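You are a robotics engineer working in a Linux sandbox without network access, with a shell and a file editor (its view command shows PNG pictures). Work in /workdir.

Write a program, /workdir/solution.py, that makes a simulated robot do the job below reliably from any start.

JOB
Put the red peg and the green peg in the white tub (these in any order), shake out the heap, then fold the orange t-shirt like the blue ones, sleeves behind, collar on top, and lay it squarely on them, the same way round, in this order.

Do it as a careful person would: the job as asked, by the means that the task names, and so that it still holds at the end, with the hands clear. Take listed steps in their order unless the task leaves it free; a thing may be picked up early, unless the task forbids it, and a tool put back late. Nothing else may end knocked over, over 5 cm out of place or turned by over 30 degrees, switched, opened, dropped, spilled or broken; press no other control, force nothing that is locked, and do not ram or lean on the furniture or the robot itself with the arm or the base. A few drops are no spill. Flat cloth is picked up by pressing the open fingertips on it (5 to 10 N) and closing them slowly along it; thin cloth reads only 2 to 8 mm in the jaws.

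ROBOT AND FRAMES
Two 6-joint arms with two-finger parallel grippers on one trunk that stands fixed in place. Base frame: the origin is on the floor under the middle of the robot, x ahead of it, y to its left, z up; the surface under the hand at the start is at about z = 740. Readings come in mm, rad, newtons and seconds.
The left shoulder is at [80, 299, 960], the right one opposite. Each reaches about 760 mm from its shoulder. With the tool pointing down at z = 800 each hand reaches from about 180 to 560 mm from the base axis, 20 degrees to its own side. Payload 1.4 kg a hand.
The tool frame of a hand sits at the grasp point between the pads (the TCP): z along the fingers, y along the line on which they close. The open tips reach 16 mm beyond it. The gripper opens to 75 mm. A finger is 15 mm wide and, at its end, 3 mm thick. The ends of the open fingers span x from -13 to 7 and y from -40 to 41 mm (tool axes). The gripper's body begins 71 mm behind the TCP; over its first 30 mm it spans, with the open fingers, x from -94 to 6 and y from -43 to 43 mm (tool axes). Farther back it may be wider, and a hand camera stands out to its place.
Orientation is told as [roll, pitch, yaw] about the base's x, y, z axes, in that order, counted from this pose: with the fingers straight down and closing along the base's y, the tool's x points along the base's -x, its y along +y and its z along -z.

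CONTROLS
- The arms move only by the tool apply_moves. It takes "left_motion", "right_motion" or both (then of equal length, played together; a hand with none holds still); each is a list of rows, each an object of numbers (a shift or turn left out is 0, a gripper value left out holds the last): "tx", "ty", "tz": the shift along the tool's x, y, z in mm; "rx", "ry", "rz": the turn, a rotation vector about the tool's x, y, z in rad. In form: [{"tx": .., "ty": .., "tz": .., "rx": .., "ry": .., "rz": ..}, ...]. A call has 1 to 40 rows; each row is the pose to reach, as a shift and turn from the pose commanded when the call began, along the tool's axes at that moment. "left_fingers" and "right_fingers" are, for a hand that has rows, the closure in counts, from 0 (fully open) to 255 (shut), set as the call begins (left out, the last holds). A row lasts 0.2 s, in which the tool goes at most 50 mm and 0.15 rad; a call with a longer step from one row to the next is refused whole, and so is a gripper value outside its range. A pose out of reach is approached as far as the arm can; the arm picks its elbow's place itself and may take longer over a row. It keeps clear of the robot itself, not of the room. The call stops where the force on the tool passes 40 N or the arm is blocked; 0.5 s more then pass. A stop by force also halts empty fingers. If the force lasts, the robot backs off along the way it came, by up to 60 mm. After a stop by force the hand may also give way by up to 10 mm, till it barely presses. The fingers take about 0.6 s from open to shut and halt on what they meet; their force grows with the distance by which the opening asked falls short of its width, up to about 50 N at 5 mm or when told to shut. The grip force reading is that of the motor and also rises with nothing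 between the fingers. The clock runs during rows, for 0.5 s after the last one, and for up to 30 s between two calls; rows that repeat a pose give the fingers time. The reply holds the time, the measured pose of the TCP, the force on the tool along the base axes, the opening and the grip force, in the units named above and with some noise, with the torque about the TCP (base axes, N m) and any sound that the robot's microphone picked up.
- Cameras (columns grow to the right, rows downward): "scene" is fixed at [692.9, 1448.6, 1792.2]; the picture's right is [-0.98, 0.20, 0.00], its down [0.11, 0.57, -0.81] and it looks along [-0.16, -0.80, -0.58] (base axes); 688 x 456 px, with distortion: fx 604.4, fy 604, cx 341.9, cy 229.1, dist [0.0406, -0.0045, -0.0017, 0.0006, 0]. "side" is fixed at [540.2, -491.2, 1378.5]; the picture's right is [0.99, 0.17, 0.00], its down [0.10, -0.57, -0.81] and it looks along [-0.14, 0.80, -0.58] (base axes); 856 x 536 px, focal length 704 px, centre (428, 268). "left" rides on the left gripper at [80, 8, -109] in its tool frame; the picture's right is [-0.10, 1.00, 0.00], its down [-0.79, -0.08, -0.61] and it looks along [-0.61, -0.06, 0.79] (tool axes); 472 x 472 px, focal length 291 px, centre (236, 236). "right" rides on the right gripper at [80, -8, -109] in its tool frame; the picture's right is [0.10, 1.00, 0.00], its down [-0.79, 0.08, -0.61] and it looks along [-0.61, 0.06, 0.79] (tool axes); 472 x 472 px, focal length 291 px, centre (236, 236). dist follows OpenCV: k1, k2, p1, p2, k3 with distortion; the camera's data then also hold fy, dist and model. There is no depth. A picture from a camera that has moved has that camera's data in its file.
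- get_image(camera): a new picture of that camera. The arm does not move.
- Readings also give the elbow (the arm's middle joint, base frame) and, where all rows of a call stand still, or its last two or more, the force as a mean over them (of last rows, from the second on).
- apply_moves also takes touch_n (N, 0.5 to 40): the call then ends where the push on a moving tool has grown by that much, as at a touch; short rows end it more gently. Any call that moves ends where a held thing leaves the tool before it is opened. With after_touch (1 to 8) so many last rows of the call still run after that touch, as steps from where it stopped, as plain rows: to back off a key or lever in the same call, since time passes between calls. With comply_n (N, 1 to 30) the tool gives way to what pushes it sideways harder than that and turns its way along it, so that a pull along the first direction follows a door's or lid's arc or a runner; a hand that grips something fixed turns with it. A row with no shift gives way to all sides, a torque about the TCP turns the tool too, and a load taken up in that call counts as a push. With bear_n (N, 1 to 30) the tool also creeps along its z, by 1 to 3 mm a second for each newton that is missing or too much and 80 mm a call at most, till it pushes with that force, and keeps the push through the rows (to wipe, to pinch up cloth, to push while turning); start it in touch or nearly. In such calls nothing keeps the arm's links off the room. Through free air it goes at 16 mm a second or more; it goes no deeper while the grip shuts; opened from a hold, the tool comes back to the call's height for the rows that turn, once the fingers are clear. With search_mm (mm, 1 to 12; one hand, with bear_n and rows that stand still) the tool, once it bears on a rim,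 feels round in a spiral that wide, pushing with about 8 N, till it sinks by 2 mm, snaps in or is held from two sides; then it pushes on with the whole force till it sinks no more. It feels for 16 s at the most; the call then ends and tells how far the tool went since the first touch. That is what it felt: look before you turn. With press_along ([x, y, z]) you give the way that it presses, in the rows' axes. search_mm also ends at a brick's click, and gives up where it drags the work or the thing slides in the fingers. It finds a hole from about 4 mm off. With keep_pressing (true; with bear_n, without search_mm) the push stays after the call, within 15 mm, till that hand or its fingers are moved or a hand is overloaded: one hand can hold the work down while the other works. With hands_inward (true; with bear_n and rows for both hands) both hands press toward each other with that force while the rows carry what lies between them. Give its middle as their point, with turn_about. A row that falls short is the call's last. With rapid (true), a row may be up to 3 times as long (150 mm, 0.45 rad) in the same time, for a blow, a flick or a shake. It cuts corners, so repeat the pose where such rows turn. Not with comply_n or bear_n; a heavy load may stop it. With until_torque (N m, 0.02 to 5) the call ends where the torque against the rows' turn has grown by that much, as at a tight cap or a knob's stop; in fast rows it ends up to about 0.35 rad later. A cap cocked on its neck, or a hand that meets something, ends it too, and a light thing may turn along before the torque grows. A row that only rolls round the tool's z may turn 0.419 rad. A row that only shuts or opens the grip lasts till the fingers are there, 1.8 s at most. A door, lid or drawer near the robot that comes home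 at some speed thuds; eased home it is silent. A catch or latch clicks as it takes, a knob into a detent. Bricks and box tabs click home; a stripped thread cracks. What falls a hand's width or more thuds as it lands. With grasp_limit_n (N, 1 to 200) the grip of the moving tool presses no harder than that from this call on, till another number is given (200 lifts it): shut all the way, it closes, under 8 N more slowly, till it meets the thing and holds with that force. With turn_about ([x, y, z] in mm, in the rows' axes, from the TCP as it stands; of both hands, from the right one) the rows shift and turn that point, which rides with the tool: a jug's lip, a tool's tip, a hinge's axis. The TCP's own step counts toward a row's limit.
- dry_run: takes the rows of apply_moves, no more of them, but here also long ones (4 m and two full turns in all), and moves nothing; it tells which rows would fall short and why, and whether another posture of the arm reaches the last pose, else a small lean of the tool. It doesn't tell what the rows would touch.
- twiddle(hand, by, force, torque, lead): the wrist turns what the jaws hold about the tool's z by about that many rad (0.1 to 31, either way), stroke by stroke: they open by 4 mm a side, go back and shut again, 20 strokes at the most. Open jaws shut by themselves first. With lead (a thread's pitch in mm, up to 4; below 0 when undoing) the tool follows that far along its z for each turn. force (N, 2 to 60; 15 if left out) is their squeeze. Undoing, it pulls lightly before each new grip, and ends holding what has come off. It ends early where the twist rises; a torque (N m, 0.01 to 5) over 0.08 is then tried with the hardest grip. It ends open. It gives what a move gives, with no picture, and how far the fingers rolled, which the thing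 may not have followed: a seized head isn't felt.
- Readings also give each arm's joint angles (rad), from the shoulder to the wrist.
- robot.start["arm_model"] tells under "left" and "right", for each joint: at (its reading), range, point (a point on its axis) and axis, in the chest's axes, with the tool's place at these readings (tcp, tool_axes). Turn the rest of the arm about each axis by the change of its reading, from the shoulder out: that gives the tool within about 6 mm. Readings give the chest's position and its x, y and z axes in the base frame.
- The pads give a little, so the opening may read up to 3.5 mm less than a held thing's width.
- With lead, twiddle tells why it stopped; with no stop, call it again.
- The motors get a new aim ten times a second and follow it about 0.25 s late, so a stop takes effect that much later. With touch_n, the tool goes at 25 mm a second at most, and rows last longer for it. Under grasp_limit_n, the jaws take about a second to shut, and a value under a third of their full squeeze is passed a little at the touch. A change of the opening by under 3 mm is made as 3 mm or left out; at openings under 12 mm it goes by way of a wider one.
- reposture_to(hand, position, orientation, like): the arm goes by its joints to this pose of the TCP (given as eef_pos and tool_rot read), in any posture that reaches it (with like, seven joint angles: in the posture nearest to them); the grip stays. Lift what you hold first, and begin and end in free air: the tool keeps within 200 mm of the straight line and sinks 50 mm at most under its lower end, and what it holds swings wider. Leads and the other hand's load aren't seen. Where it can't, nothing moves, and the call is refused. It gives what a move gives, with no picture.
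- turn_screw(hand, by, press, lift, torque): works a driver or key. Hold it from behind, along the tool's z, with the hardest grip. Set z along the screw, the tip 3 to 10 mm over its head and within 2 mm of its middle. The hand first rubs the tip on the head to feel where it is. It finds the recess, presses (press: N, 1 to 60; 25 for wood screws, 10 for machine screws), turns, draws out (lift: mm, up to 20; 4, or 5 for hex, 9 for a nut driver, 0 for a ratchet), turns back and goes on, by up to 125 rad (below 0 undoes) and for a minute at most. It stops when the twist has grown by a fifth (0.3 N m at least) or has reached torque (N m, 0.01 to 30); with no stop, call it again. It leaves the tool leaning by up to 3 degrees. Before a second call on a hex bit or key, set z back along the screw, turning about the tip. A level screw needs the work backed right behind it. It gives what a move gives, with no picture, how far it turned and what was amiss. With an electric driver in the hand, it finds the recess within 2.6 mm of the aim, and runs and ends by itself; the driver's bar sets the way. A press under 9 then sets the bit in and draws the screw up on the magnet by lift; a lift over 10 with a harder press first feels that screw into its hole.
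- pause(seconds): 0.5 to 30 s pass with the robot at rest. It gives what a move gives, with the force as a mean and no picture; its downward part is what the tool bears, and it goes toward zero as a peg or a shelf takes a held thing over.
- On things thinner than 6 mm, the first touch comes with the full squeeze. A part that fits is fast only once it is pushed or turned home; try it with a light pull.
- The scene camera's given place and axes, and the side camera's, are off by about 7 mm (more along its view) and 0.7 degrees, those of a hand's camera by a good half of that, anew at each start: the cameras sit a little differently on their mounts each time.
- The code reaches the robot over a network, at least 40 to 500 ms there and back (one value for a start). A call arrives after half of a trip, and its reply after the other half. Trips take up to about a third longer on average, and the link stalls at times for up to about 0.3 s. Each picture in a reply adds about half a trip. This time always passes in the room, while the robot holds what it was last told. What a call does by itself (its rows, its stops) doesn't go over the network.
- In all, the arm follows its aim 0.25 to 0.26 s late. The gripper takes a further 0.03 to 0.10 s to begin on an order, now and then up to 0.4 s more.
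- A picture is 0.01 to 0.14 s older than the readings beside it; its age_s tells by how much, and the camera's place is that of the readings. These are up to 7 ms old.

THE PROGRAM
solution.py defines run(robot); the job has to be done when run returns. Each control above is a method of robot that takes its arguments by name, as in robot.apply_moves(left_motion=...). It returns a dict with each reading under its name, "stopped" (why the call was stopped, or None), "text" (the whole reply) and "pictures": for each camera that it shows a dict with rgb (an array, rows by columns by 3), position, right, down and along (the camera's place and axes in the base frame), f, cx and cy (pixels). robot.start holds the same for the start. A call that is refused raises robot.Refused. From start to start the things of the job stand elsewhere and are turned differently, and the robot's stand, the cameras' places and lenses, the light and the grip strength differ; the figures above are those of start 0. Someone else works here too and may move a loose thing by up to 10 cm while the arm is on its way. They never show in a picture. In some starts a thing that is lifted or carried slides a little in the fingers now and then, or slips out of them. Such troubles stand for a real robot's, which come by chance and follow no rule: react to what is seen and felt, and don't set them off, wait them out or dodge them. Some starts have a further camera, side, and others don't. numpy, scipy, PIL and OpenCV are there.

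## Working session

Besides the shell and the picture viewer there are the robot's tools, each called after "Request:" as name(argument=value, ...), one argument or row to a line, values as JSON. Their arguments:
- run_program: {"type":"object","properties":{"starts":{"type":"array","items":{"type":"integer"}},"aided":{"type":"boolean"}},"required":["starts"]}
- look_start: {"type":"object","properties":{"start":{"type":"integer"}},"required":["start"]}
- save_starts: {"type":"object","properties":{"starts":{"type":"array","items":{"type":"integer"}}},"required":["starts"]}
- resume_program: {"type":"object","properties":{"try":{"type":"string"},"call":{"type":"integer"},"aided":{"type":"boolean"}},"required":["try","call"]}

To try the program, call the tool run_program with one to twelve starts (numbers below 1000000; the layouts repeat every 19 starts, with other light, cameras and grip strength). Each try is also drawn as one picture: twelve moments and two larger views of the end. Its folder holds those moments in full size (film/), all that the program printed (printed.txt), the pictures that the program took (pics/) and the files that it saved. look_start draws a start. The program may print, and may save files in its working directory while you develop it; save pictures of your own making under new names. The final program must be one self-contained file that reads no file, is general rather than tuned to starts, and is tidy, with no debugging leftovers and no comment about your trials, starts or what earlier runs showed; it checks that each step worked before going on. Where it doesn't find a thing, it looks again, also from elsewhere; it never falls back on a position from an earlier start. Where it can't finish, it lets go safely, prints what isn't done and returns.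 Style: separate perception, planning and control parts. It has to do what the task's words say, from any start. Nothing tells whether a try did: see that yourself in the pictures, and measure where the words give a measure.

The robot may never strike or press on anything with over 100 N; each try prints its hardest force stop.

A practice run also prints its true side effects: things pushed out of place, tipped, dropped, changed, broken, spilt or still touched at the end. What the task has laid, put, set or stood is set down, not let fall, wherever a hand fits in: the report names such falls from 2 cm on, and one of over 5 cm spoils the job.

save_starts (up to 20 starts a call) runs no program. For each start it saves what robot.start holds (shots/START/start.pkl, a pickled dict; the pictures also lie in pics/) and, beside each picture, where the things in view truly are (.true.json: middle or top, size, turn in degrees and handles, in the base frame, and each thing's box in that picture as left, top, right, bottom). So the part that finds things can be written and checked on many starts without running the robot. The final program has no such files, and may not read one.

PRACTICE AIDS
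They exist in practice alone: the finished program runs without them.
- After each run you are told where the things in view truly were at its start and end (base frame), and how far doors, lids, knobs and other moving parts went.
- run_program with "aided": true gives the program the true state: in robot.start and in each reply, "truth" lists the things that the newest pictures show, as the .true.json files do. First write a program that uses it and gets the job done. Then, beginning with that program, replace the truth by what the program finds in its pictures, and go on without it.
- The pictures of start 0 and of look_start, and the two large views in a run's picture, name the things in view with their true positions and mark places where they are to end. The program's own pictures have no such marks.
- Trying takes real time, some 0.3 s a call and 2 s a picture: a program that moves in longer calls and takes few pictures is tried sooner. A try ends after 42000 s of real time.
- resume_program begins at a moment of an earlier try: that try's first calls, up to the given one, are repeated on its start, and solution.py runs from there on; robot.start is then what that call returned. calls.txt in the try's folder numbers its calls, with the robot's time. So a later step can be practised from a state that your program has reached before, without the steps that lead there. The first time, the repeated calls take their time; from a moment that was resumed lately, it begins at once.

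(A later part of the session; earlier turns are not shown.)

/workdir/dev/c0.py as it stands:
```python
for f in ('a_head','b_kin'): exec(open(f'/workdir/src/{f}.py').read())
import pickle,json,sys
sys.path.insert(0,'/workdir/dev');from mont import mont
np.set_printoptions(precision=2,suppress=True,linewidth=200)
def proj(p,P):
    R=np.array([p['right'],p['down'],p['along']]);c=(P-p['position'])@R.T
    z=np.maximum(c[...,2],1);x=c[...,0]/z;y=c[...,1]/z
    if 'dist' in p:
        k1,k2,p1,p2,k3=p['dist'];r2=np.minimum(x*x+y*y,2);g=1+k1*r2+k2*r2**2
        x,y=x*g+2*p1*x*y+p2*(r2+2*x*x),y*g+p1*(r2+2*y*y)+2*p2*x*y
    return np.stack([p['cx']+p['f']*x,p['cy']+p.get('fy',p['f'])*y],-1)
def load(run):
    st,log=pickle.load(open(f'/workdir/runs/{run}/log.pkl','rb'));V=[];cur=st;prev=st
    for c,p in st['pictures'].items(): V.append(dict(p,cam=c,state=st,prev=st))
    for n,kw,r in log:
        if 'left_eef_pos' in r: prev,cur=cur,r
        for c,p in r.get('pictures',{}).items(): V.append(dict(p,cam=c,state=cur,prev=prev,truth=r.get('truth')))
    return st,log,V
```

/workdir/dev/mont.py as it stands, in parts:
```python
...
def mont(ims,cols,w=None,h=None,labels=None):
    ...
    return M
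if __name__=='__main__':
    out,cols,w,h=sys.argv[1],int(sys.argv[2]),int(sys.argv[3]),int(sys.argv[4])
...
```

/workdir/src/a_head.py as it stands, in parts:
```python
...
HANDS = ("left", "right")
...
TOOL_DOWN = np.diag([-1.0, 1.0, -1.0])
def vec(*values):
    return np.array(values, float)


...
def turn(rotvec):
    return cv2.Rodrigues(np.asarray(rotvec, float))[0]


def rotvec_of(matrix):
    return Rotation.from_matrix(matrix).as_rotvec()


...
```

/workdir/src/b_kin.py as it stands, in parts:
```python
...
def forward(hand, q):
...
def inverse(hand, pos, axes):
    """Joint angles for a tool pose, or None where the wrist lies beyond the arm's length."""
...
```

View /workdir/view/a.png

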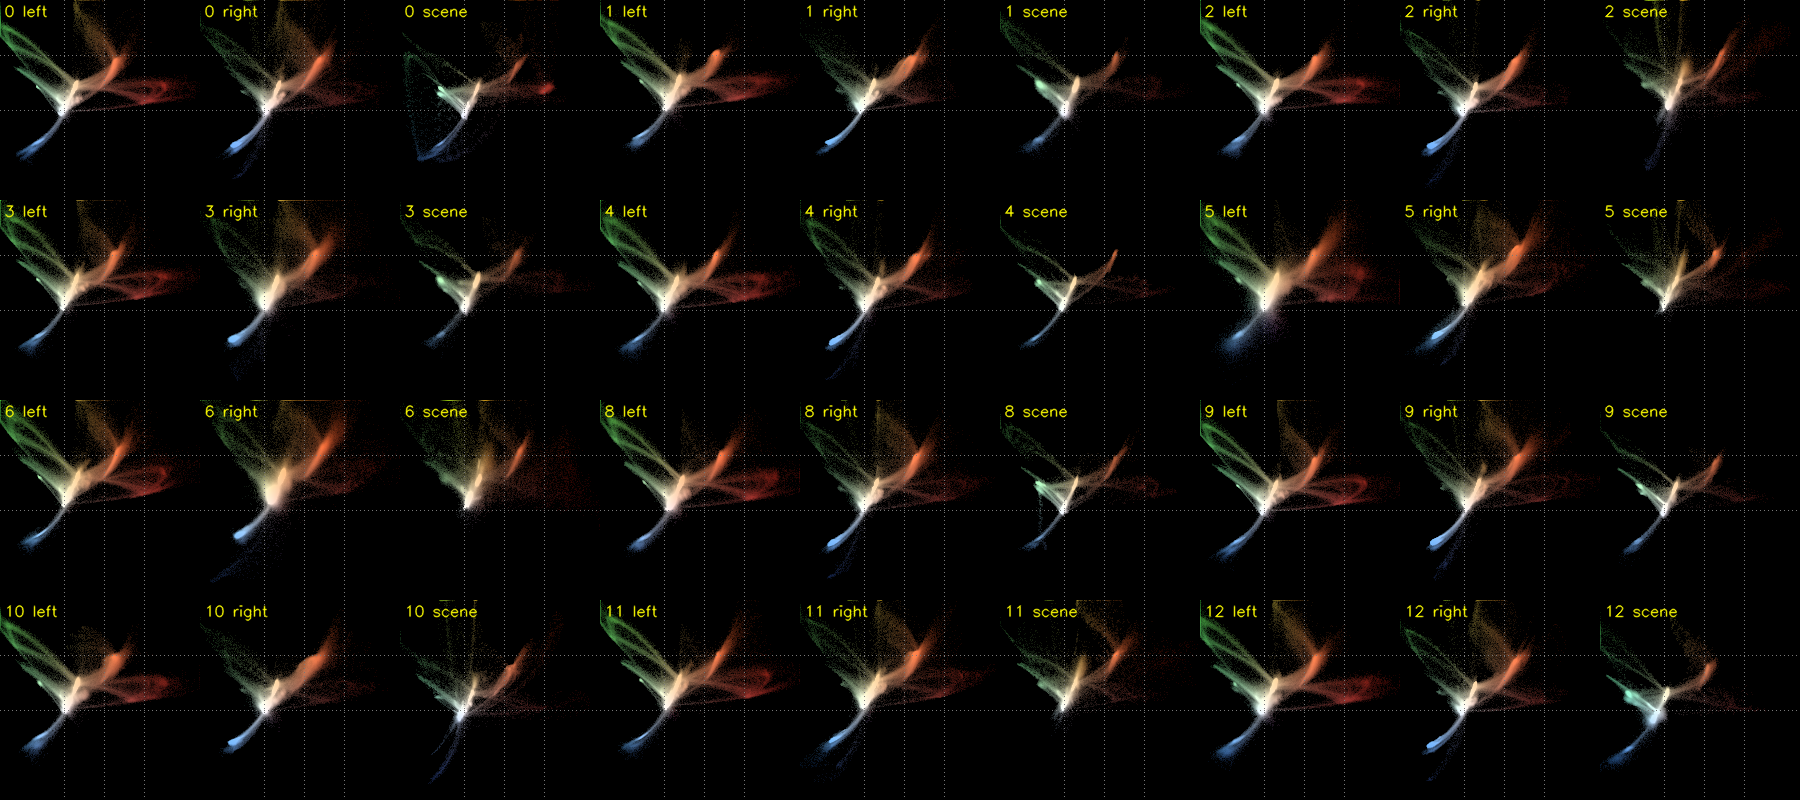

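```bash
cd /workdir; cat > src/c_view.py <<'E'


# ---------------------------------------------------------------- perception: pictures
TABLE_Z = 740.0


def disc(radius):
    return cv2.getStructuringElement(cv2.MORPH_ELLIPSE, (2 * radius + 1, 2 * radius + 1))


def grow(mask, radius):
    return cv2.dilate(mask.astype(np.uint8), disc(radius)) > 0


def shrink(mask, radius):
    return cv2.erode(mask.astype(np.uint8), disc(radius)) > 0


def blur(image, sigma):
    return cv2.GaussianBlur(image.astype(np.float32), (0, 0), sigma)


def blobs(mask, least=1):
    """The connected parts of a mask, largest first."""
    _, labels, stats, _ = cv2.connectedComponentsWithStats(mask.astype(np.uint8))
    order = np.argsort(-stats[1:, cv2.CC_STAT_AREA])[:12] + 1
    return [labels == i for i in order if stats[i, cv2.CC_STAT_AREA] >= least]


def pixels_of(mask):
    return np.argwhere(mask)[:, ::-1].astype(float)


class View:
    """A picture with its camera. The rows of axes are the picture's right, down and along."""

    def __init__(self, camera, picture):
        self.camera = camera
        self.rgb = np.asarray(picture["rgb"], np.uint8)
        self.position = np.array(picture["position"], float)
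        u, _, vt = np.linalg.svd(np.array([picture[k] for k in ("right", "down", "along")], float))
        self.axes = u @ vt
        self.focal = vec(picture["f"], picture.get("fy", picture["f"]))
        self.centre = vec(picture["cx"], picture["cy"]) - 0.5
        self.dist = None if picture.get("dist") is None else np.array(picture["dist"], float)
        self.hidden = np.zeros(self.rgb.shape[:2], bool)

    def project(self, points):
        local = (np.asarray(points) - self.position) @ self.axes.T
        xy = local[..., :2] / np.maximum(local[..., 2:], 1e-3)
        if self.dist is not None:
            k1, k2, p1, p2, k3 = self.dist[:5]
            x, y = np.clip(xy[..., 0], -3, 3), np.clip(xy[..., 1], -3, 3)
            r2 = np.minimum(x * x + y * y, 1.5)
            gain = 1 + r2 * (k1 + r2 * (k2 + r2 * k3))
            xy = np.stack([x * gain + 2 * p1 * x * y + p2 * (r2 + 2 * x * x),
                           y * gain + p1 * (r2 + 2 * y * y) + 2 * p2 * x * y], -1)
        return np.clip(xy * self.focal + self.centre, -1e4, 1e4)

    def local_rays(self, pixels):
        xy = (np.asarray(pixels, float) - self.centre) / self.focal
        if self.dist is not None:
            xy = cv2.undistortPoints(xy.reshape(-1, 1, 2), np.eye(3), self.dist).reshape(xy.shape)
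        return np.concatenate([xy, np.ones_like(xy[..., :1])], -1)

    def on_level(self, pixels, z):
        rays = self.local_rays(pixels) @ self.axes
        return self.position + rays * ((z - self.position[2]) / np.minimum(rays[..., 2:], -1e-3))

    def sample(self, image, points, outside=0):
        """The values of a picture-sized array where a 2-d array of points shows."""
        uv = self.project(points).astype(np.float32)
        return cv2.remap(image.astype(np.float32), uv[..., 0], uv[..., 1], cv2.INTER_LINEAR,
                         borderValue=(outside,) * 3)

    def colours(self):
        return Colours(self.rgb)


class Colours:
    """Colour classes from log ratios of the channels, which light and exposure hardly change."""

    def __init__(self, rgb):
        smooth = blur(rgb, 0.8)
        logs = np.log(smooth + 4)
        rg, gb = logs[..., 0] - logs[..., 1], logs[..., 1] - logs[..., 2]
        self.rg, self.gb, self.light = rg, gb, smooth.max(-1)
        lit = self.light > 28
        self.red = (rg > 0.55) & (gb < 0.42 * rg) & lit
        self.orange = (rg > 0.41) & (gb > 0.3 * rg) & lit
        self.yellow = (gb > 0.62) & (gb > 0.42 + 0.75 * rg) & (rg > -0.08) & (self.light > 60)
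        self.green = (rg < -0.25) & (gb > 0.42) & lit
        self.blue = (rg < -0.16) & (gb < -0.12) & (self.light > 15)
        self.wood = (rg > 0.05) & (rg < 0.33) & (gb > 0.11) & (gb < 0.48) & (self.light > 45)
        self.grey = (np.abs(rg) < 0.14) & (np.abs(gb) < 0.14)
E
cat >> dev/c0.py <<'E'
exec(open('/workdir/src/c_view.py').read())
E
cat > dev/t5.py <<'E'
exec(open('dev/c0.py').read())
ims=[];res={h:[] for h in HANDS}
for s in range(20):
    d=pickle.load(open(f'/workdir/shots/{s}/start.pkl','rb'))
    for h in HANDS:
        v=View(h,d['pictures'][h]);c=v.colours()
        p=np.array(d[h+'_eef_pos']);R=Rotation.from_euler('xyz',d[h+'_tool_rot']).as_matrix()@TOOL_DOWN
        if s==0: print(R.T@(v.position-p),np.round(v.axes@R,4).tolist())
        m=(c.light<95)&(c.gb<0.17)&(c.rg<0.4)&(c.rg>-0.12);m=grow(shrink(m,1),1)
        tips=[]
        for sg in (-1,1):
            e=v.project(p+R@vec(3,39*sg,16));x0,y0=int(e[0])-40,int(e[1])-35
            b=blobs(m[y0:y0+100,x0:x0+80])[0];px=pixels_of(b);top=px[px[:,1]<=px[:,1].min()+2]
            t=vec(top[:,0].mean(),px[:,1].min())+(x0,y0);tips.append(t)
            im=cv2.resize(v.rgb[y0:y0+100,x0:x0+80,::-1],None,fx=2,fy=2);cv2.circle(im,tuple(((t-(x0,y0))*2).astype(int)),2,(0,0,255),-1)
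            if s<8: ims.append(im)
        r=v.local_rays(np.array(tips))@v.axes@R;r/=r[:,2:];k=78/(r[1,1]-r[0,1]);mid=r.mean(0)*k+R.T@(v.position-p)
        res[h].append(np.r_[mid,(r[1,0]-r[0,0])*k])
for h in HANDS: a=np.array(res[h]);print(np.median(a,0),a.mean(0),a.std(0))
cv2.imwrite('view/a.png',mont(ims,12))
E
python3 dev/t5.py
```

```text
[  80.6     6.92 -109.78] [[-0.0971, 0.9953, -0.0005], [-0.7872, -0.0771, -0.6118], [-0.609, -0.059, 0.791]]
[  80.85   -7.86 -108.82] [[0.0964, 0.9953, -0.0013], [-0.786, 0.0753, -0.6137], [-0.6107, 0.0602, 0.7896]]
[ 6.63  0.17 12.27  0.15] [ 6.14 -0.13 12.38  0.09] [3.34 1.79 4.3  0.72]
[ 6.58 -0.61 15.1  -0.37] [ 6.45 -0.17 14.28 -0.44] [2.7  2.65 3.78 0.74]
```

View /workdir/view/a.png

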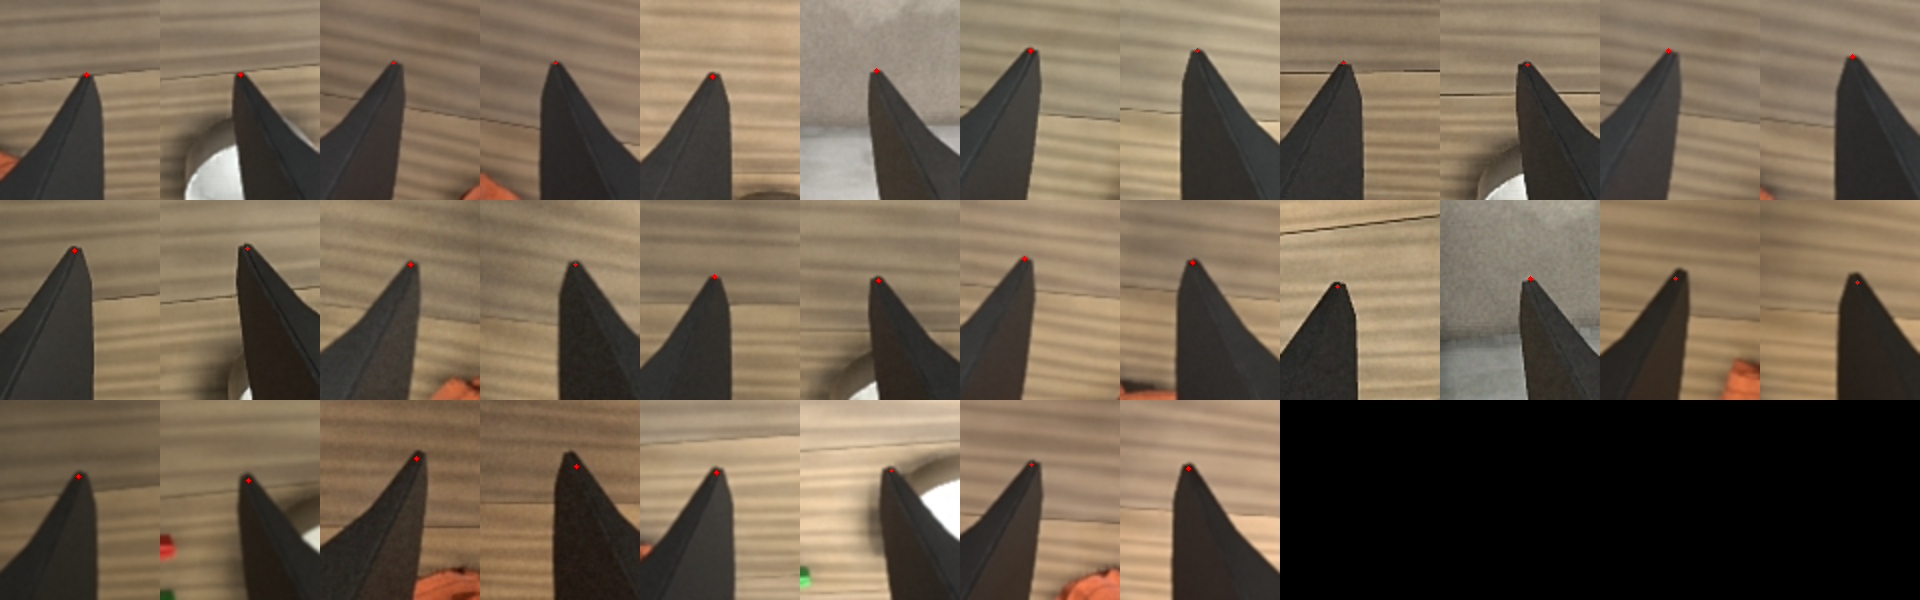

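```bash
cd /workdir; cat > dev/t6.py <<'E'
exec(open('dev/c0.py').read())
for h in HANDS:
    A=[];B=[]
    for s in (0,2,3,4):
        st,log,V=load(f'004_start{s}')
        for v in V:
            if v['cam']!=h: continue
            w=View(h,v);d=v['state']
            p,R=forward(h,np.delete(d[h+'_joint angles'],2))
            R2=Rotation.from_euler('xyz',d[h+'_tool_rot']).as_matrix()@TOOL_DOWN
            A.append(np.r_[R.T@(w.position-p),(w.axes@R).ravel()]);B.append(np.r_[p-d[h+'_eef_pos'],rotvec_of(R@R2.T)*1000])
    print(np.round(np.median(A,0),4).tolist(),np.std(A,0)[:3],np.std(A,0)[3:]*1000,np.mean(B,0),np.std(B,0))
ims=[]
for s in (0,5,6,10):
  st,log,V=load(f'004_start{s}')
  for h in HANDS:
    S=np.array([v['rgb'].max(2) for v in V if v['cam']==h][:8]).astype(np.float32)
    ims.append(cv2.cvtColor(np.percentile(S,75,axis=0).astype(np.uint8),8))
cv2.imwrite('view/a.png',mont(ims,4,400,400))
E
python3 dev/t6.py
```

```text
[80.7581, 6.8632, -109.6271, -0.0983, 0.9952, -0.0003, -0.7868, -0.0778, -0.6123, -0.6093, -0.06, 0.7906] [0.18 0.25 0.24] [1.01 0.1  1.46 0.66 1.2  0.83 0.83 1.3  0.64] [-0.01  0.04  0.04  0.19 -0.01  0.14] [0.19 0.26 0.27 0.67 1.18 1.16]
[80.8946, -7.9448, -109.1664, 0.0969, 0.9953, 0.0001, -0.7868, 0.0767, -0.6124, -0.6095, 0.0591, 0.7906] [0.2  0.23 0.23] [0.83 0.08 1.19 0.71 0.9  0.91 0.9  1.15 0.71] [-0.01 -0.01 -0.06 -0.22 -0.03 -0.08] [0.23 0.29 0.22 1.   1.12 1.08]
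```

View /workdir/view/a.png

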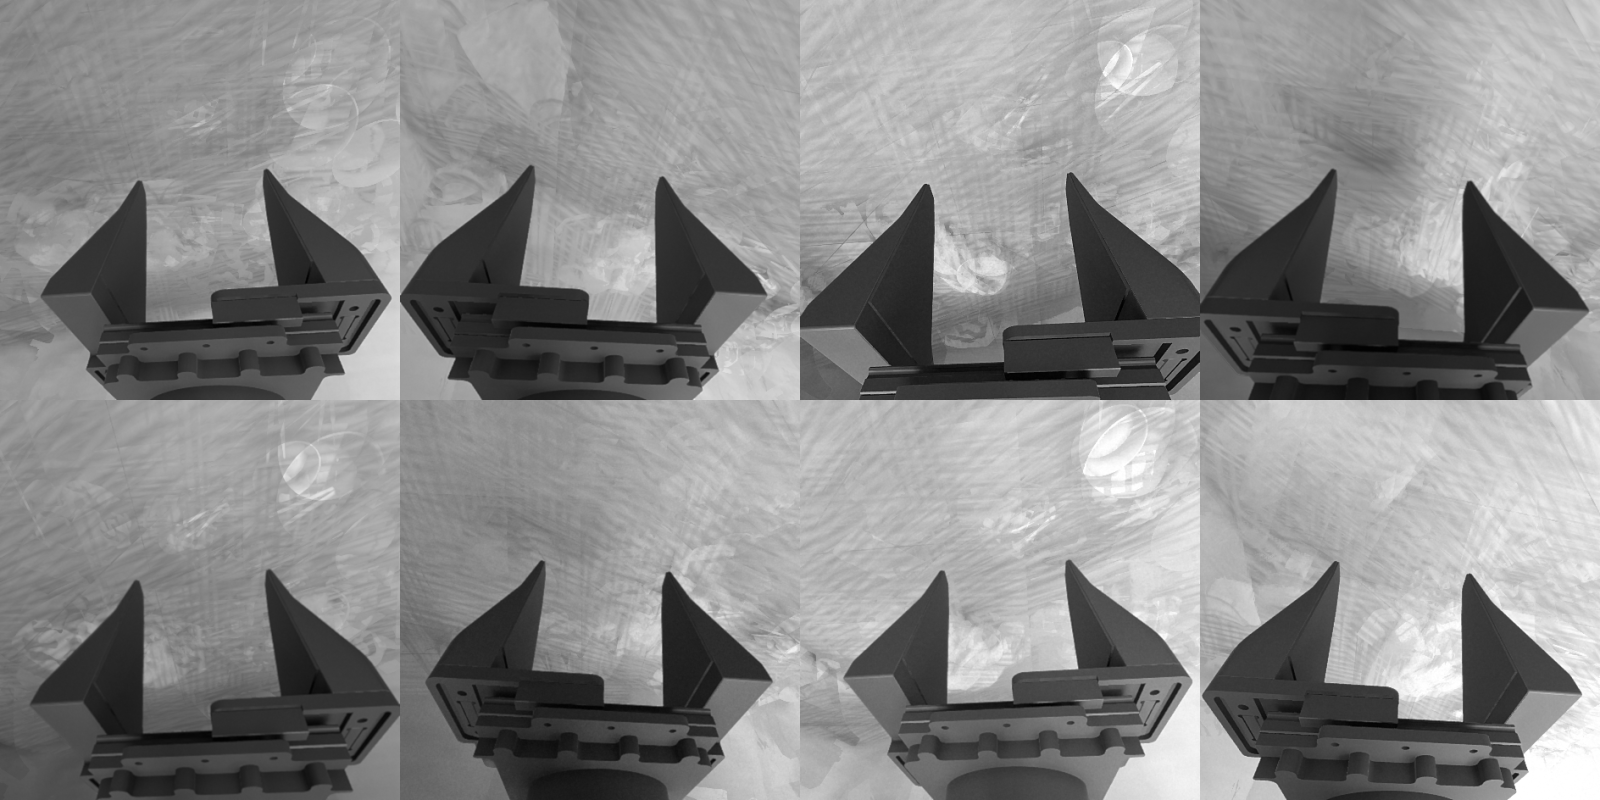

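```bash
cd /workdir; cat > dev/ba.py <<'E'
exec(open('/workdir/dev/c0.py').read())
import scipy.sparse as sp
MOUNT={'left':(vec(80.8,6.9,-109.6),np.array([-0.0983, 0.9952, -0.0003, -0.7868, -0.0778, -0.6123, -0.6093, -0.06, 0.7906]).reshape(3,3)),
'right':(vec(80.9,-7.9,-109.2),np.array([0.0969, 0.9953, 0.0001, -0.7868, 0.0767, -0.6124, -0.6095, 0.0591, 0.7906]).reshape(3,3))}
def gripper(views,h):
    S=np.percentile(np.array([v.rgb.max(2) for v in views]),75,axis=0).astype(np.float32)
    level=0.5*(np.median(S[170:260,200:270])+np.percentile(S[230:300,90:380],12))
    m=np.maximum.accumulate(grow(shrink(S<level,1),1)&(np.arange(472)[:,None]>165),axis=0)
    tips=[]
    for x0 in (110,270):
        px=pixels_of(m[:,x0:x0+90]);top=px[px[:,1]<=px[:,1].min()+2];tips.append(vec(top[:,0].mean()+x0,px[:,1].min()))
    r=views[0].local_rays(np.array(tips))@MOUNT[h][1];r/=r[:,2:];k=78.6/(r[1,1]-r[0,1])
    m[345:]=True
    return vec(6,0,14.5)-r.mean(0)*k,grow(m,3)
RES=2.
X,Y=np.meshgrid(np.arange(900,150,-RES),np.arange(470,-620,-RES),indexing='ij');P=np.stack([X,Y,X*0+740],-1)
def texture(v):
    if not hasattr(v,'ok'):
        c=v.colours();v.ok=shrink(grow(c.wood,1)&~v.hidden&(c.light<250),5);v.lg=np.log(v.rgb.astype(np.float32).mean(2)+5)
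    w=(v.sample(v.ok,P)>0.99).astype(np.float32)
    d=P-v.position;dist=np.linalg.norm(d,axis=-1);w*=(dist**2/np.abs(d[...,2])/v.focal[0]<4.0)
    g=v.sample(v.lg,P)*w
    f=lambda s,t:cv2.GaussianBlur(g,(0,0),s,sigmaY=t)/(cv2.GaussianBlur(w,(0,0),s,sigmaY=t)+1e-4)
    t=(f(1.5,1.0)-f(7,7))*w
    t=t-0.8*cv2.GaussianBlur(t,(0,0),10,sigmaY=0.3)/(cv2.GaussianBlur(w,(0,0),10,sigmaY=0.3)+1e-4)
    return np.clip(t,-0.025,0.025)*w,w
def matches(V,S,H=20):
    T=[texture(v) for v in V];out=[]
    for r in range(H+S,X.shape[0]-H-S,24):
      for c in range(H+S,X.shape[1]-H-S,24):
        ids=[i for i in range(len(V)) if T[i][1][r-H:r+H+1,c-H:c+H+1].mean()>0.8]
        for a in ids:
          for b in ids:
            if b<=a: continue
            n=cv2.matchTemplate(T[b][0][r-H-S:r+H+S+1,c-H-S:c+H+S+1],T[a][0][r-H:r+H+1,c-H:c+H+1],cv2.TM_CCORR_NORMED)
            _,mx,_,(j,i)=cv2.minMaxLoc(n)
            if mx<0.6 or min(i,j)==0 or max(i,j)==2*S: continue
            di=0.5*(n[i-1,j]-n[i+1,j])/(n[i-1,j]+n[i+1,j]-2*mx);dj=0.5*(n[i,j-1]-n[i,j+1])/(n[i,j-1]+n[i,j+1]-2*mx)
            pa=P[r,c];pb=pa-RES*vec(i+di-S,j+dj-S,0)
            out.append(np.r_[a,b,V[a].axes@(pa-V[a].position),V[b].axes@(pb-V[b].position),740,1.0,mx])
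    return np.array(out)
def landmarks(V):
    out=[];seen={}
    for k,v in enumerate(V):
        c=v.colours();bad=grow(v.hidden,2);bad[:2]=bad[-2:]=True;bad[:,:2]=bad[:,-2:]=True
        for name,m,z,lo,hi,sg in (('red',c.red,750,500,4000,3),('green',c.green,750,500,4000,3),('heap',grow(shrink((c.orange|c.yellow)&(c.light>60),2),2),775,15000,80000,12),('pile',c.blue,772,30000,80000,8)):
            for b in blobs(shrink(grow(m,2),2)&~v.hidden,20):
                if (b&bad).any(): continue
                ct=max(cv2.findContours(b.astype(np.uint8),0,1)[0],key=len)[:,0]
                g=v.on_level(ct,z)[:,:2].astype(np.float32);g=cv2.convexHull(g);M=cv2.moments(g)
                if not lo<M['m00']<hi: continue
                p=vec(M['m10']/M['m00'],M['m01']/M['m00'],z)
                if sg==3: p[:2]=cv2.minAreaRect(g)[0]
                if not(200<p[0]<700 and abs(p[1])<550): continue
                seen.setdefault(name,[]).append((k,v.axes@(p-v.position),z,sg));break
    for n,L in seen.items():
        for a in L:
            for b in L:
                if a[0]<b[0]: out.append(np.r_[a[0],b[0],a[1],b[1],a[2],a[3]*np.sqrt(len(L)),1])
    return np.array(out),seen
def solve(V,M,x,sig_view,seen=None,truth=None,iters=6):
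    n=len(V)
    def pose(k,d):
        v=V[k]
        if v.camera in HANDS:
            p,R=forward(v.camera,v.q+d);return p+R@v.mount,MOUNT[v.camera][1]@R.T
        return v.p0+d[:3]*600,v.a0@turn(d[3:])
    # x: per view 6, then 12 offsets
    Pm=np.zeros((6*n+12,6*n+12))
    for k,v in enumerate(V):
        s=slice(6*k,6*k+6)
        if v.camera in HANDS:
            o=6*n+6*HANDS.index(v.camera);Pm[s,s]=np.eye(6)/sig_view;Pm[s,o:o+6]=-np.eye(6)/sig_view
        else: Pm[s,s]=np.eye(6)/0.008
    Pm[6*n:,6*n:]=np.eye(12)/0.04
    ia,ib=M[:,0].astype(int),M[:,1].astype(int)
    for it in range(iters):
        PS=np.zeros((n,7,3));AX=np.zeros((n,7,3,3))
        for k in range(n):
            for j in range(7): PS[k,j],AX[k,j]=pose(k,x[6*k:6*k+6]+1e-5*(np.arange(6)==j-1))
        def ground(i,ray,z):
            r=np.einsum('mi,mjik->mjk',ray,AX[i]);g=(PS[i]+r*((z[:,None]-PS[i][...,2])/r[...,2])[...,None])[...,:2]
            return g[:,0],((g[:,1:]-g[:,:1])/1e-5).transpose(0,2,1)
        ga,Ja=ground(ia,M[:,2:5],M[:,8]);gb,Jb=ground(ib,M[:,5:8],M[:,8])
        e=(ga-gb)/M[:,9:10];en=np.linalg.norm(e,axis=1);sc=max(np.percentile(en,35)*2,1.0);w=1/np.sqrt(1+(en/sc)**2)/M[:,9]/(1+(en/sc/4)**2)
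        rows=np.repeat(np.arange(2*len(M)),12);cols=np.repeat(np.c_[ia[:,None]*6+np.arange(6),ib[:,None]*6+np.arange(6)],2,axis=0).ravel()
        J=sp.csr_matrix(((np.concatenate([Ja,-Jb],2)*w[:,None,None]).ravel(),(rows,cols)),shape=(2*len(M),len(x)))
        Hs=(J.T@J).toarray()+Pm.T@Pm;g=J.T@((ga-gb)*w[:,None]).ravel()+Pm.T@Pm@x
        if truth:
            for nm in ('red','green'):
                for k,ray,z,_ in seen.get(nm,[]):
                    g0,J0=ground(np.array([k]),ray[None],np.array([z]));s=slice(6*k,6*k+6);r=g0[0]-truth[nm][:2];ww=1/(9+r@r)
                    Hs[s,s]+=J0[0].T@J0[0]*ww;g[s]+=J0[0].T@r*ww
        x=x-np.linalg.solve(Hs,g)
    for k,v in enumerate(V): v.position,v.axes=pose(k,x[6*k:6*k+6])
    return x,en,np.sqrt(np.diag(np.linalg.inv(Hs)))
def prep(run):
    st,log,W=load(run);V=[];had=set()
    for w in W:
        if w['cam'] not in HANDS and w['cam'] in had: continue
        had.add(w['cam']);v=View(w['cam'],w);v.p0,v.a0=v.position,v.axes;v.state=w['state'];v.prev=w['prev'];V.append(v)
    for h in HANDS:
        mine=[v for v in V if v.camera==h];mount,hid=gripper(mine[:8],h)
        for v in mine:
            R=v.axes.T@MOUNT[h][1];p=v.position-R@MOUNT[h][0];v.q=inverse(h,p,R);v.mount=mount;v.hidden=hid;v.position=p+R@mount
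    truth={t['name'].split()[0]:np.array(t['centre']) for t in st['truth'] if 'centre' in t}
    return V,truth
if __name__=='__main__':
  for s in sys.argv[1:]:
    V,truth=prep(f'004_start{s}');n=len(V)
    L,seen=landmarks(V);x=np.zeros(6*n+12)
    x,en,_=solve(V,L,x,0.003,seen,truth);print(s,{k:len(v) for k,v in seen.items()},np.degrees(x[-12:]))
    for S,sg in ((14,0.004),(10,0.008),(5,0.015),(3,0.02)):
        M=matches(V,S);x,en,sd=solve(V,np.r_[L,M],x,sg,seen,truth,10);print(len(M),np.percentile(en[len(L):],[25,50,75,90]),np.degrees(x[-12:]))
    cnt=np.bincount(M[:,:2].astype(int).ravel(),minlength=n)
    pickle.dump([(v.camera,getattr(v,'q',None),x[6*k:6*k+6],sd[6*k:6*k+6],cnt[k],{a:b for a,b in v.state.items() if a!='pictures'},{a:b for a,b in v.prev.items() if a!='pictures'}) for k,v in enumerate(V)],open(f'/tmp/ba{s}.pkl','wb'))
    if len(sys.argv)==2:
      for h in HANDS+('scene','side'):
        for k,v in enumerate(V):
            if v.camera==h:
                d=x[6*k:6*k+6]
                print(h[0],cnt[k],np.degrees(d),np.degrees(sd[6*k:6*k+6]).round(1),(forward(h,v.q+d)[0]-forward(h,v.q)[0]).round(1) if h in HANDS else '')
E
time python3 dev/ba.py 3
```

```text
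3 {'red': 13, 'green': 11, 'heap': 9, 'pile': 1} [ 0.85  0.02 -0.57  2.18  1.66  0.21  0.02 -0.33  0.98  1.35  1.72 -2.22]
5234 [0.65 1.41 3.21 7.42] [ 0.79  0.63 -0.17  1.81  1.42 -0.25  0.35  0.91 -0.09  2.33  0.91 -0.45]
5570 [0.55 1.23 2.8  6.8 ] [ 0.84  0.59  0.03  1.73  1.45 -0.06  0.65  0.91 -0.03  2.24  1.04 -0.25]
5367 [0.52 1.15 2.35 4.34] [ 0.76  0.7   0.43  1.07  1.36 -0.13  0.74  1.36 -0.18  1.87  1.01 -0.2 ]
5011 [0.48 1.01 1.96 3.13] [ 0.39  1.15 -0.06  1.06  1.25 -0.56  0.88  2.08 -1.1   2.11  1.05  0.04]
l 279 [ 0.74  1.52 -0.16  0.64  1.33 -0.09] [0.3 0.3 0.3 0.3 0.1 0.3] [-1.4  1.1 -4.6]
l 528 [ 0.15  1.11  0.12  0.7   1.5  -0.66] [0.2 0.3 0.3 0.2 0.  0.3] [-0.9  4.7 -5. ]
l 468 [ 0.45  1.05 -0.11  1.06  1.33 -0.34] [0.2 0.3 0.5 0.3 0.1 0.2] [-2.   2.2 -4.3]
l 415 [ 0.82  1.65 -1.38  2.09  1.76 -0.25] [0.1 0.3 0.6 0.3 0.1 0.2] [-3.8  1.1 -3.9]
l 411 [ 0.99  1.84 -1.54  1.88  1.29 -0.06] [0.2 0.3 0.6 0.3 0.1 0.2] [-2.1 -2.6 -4.3]
l 325 [ 0.32  1.87 -1.19  1.54  0.55 -0.94] [0.2 0.3 0.6 0.4 0.1 0.2] [-1.6  0.3 -6.3]
l 192 [-0.11  0.9   0.66  0.92  0.79 -0.84] [0.4 0.3 0.6 0.4 0.3 0.4] [-1.5  3.8 -8.1]
l 400 [-0.18 -0.03  2.13  0.2   1.16 -0.97] [0.3 0.3 0.5 0.3 0.2 0.3] [ -2.1   6.4 -10.4]
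l 467 [ 0.39  0.89  0.78  1.04  1.32 -0.81] [0.2 0.3 0.5 0.3 0.1 0.3] [ -2.5   2.8 -10.3]
l 438 [ 0.37  0.39  1.47  0.43  1.44 -0.55] [0.3 0.3 0.5 0.3 0.2 0.3] [-1.3  3.8 -8.1]
l 334 [-0.06  1.65 -0.73  1.47  1.11 -1.33] [0.2 0.3 0.2 0.2 0.1 0.3] [-1.2  6.  -5.7]
l 140 [ 1.18  1.18 -0.81  1.29  1.58  0.2 ] [0.2 0.5 0.7 0.5 0.2 0.3] [-3.3 -2.9 -3.4]
l 490 [ 0.08  1.27 -0.06  0.75  1.47 -0.74] [0.2 0.3 0.4 0.3 0.  0.3] [-0.3  4.8 -5. ]
r 378 [-0.43  3.4  -2.97  3.06  0.71 -1.11] [0.2 0.4 0.5 0.3 0.1 0.3] [ 3.3 -4.2 -7.3]
r 391 [ 1.09  2.86 -1.97  2.4   0.9   0.37] [0.2 0.4 0.5 0.3 0.1 0.3] [-1.6  2.8 -4.4]
r 381 [ 1.13  1.34 -0.12  1.29  1.13  0.56] [0.2 0.3 0.5 0.3 0.1 0.3] [-4.7  2.  -5.8]
r 298 [ 0.84  2.36 -2.18  2.71  0.98 -0.15] [0.2 0.4 0.7 0.4 0.1 0.2] [-4.6  1.2 -5.5]
r 345 [ 1.04  2.12 -1.65  2.44  0.85  0.23] [0.2 0.5 0.8 0.4 0.1 0.3] [-4.5  4.2 -5.6]
r 206 [ 1.31  1.99 -1.49  2.55  0.89  0.48] [0.2 0.5 0.8 0.4 0.1 0.3] [-5.4  6.1 -5.2]
r 278 [ 0.77  1.93 -0.65  2.46  0.84 -0.15] [0.4 0.4 0.6 0.4 0.2 0.4] [-3.4  0.3 -7.8]
r 492 [ 1.22  1.8  -0.27  1.8   1.94  0.26] [0.3 0.3 0.5 0.3 0.2 0.3] [ -2.1   0.5 -10.2]
r 522 [ 1.17  1.62 -0.04  1.57  1.3  -0.13] [0.3 0.4 0.5 0.4 0.2 0.4] [ -2.9   1.7 -10.2]
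r 463 [1.27 1.57 0.73 1.16 1.74 0.48] [0.4 0.3 0.4 0.3 0.2 0.4] [ -1.7   0.9 -10.6]
r 349 [ 0.06  2.47 -1.19  2.    0.54 -1.2 ] [0.3 0.3 0.3 0.2 0.2 0.3] [-2.7 -4.1 -8.1]
r 99 [ 1.45  1.78 -1.62  2.76  1.3   0.74] [0.3 0.4 0.7 0.6 0.3 0.4] [-6.2  5.6 -3. ]
r 392 [ 0.73  2.35 -1.1   1.79  0.75  0.13] [0.2 0.4 0.5 0.3 0.1 0.3] [-2.1  1.  -5.7]
s 261 [ 0.05 -0.62 -0.03  0.61 -0.27  0.39] [0.2 0.2 0.2 0.1 0.1 0.1] 
s 280 [-0.14  0.89 -0.54  0.53 -0.66  0.26] [0.2 0.2 0.2 0.1 0.1 0.1] 
real	0m22.918s
user	0m24.363s
sys	0m0.857s
```

```bash
cd /workdir; cat > dev/t7.py <<'E'
import sys
__name__='x';exec(open('/workdir/dev/ba.py').read())
V,truth=prep('004_start3');n=len(V)
L,seen=landmarks(V);x=np.zeros(6*n+12)
x,en,_=solve(V,L,x,0.003,seen,truth)
for S,sg in ((14,0.004),(6,0.008)):
    M=matches(V,S);x,en,sd=solve(V,np.r_[L,M],x,sg,seen,truth,10)
T=[texture(v) for v in V]
mos=sum(t for t,w in T)/(sum(w for t,w in T)+1e-3)
def g(i,r):
    d=np.einsum('mi,mik->mk',r,np.array([v.axes for v in V])[i]);p=np.array([v.position for v in V])[i];return p+d*((740-p[:,2])/d[:,2])[:,None]
ia,ib=M[:,0].astype(int),M[:,1].astype(int);a,b=g(ia,M[:,2:5]),g(ib,M[:,5:8])
for lo in (0.6,0.7,0.8,0.9): k=(M[:,10]>lo)&(M[:,10]<lo+.1);print(lo,k.sum(),np.percentile(np.abs(a-b)[k,:2],[50,90],axis=0).T.ravel())
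f=lambda t:cv2.cvtColor(np.clip(128+t*5000,0,255).astype(np.uint8),8)
ims=[f(mos)]+[f(T[k][0]) for k in (0,4,5,6,7,8,16,17)]
cv2.imwrite('view/a.png',mont(ims,3))
E
python3 dev/t7.py
```

```text
0.6 1002 [0.27 0.66 2.69 8.69]
0.7 1982 [0.2  0.49 1.58 5.46]
0.8 2044 [0.13 0.34 0.82 2.55]
0.9 426 [0.09 0.23 0.49 1.55]
```

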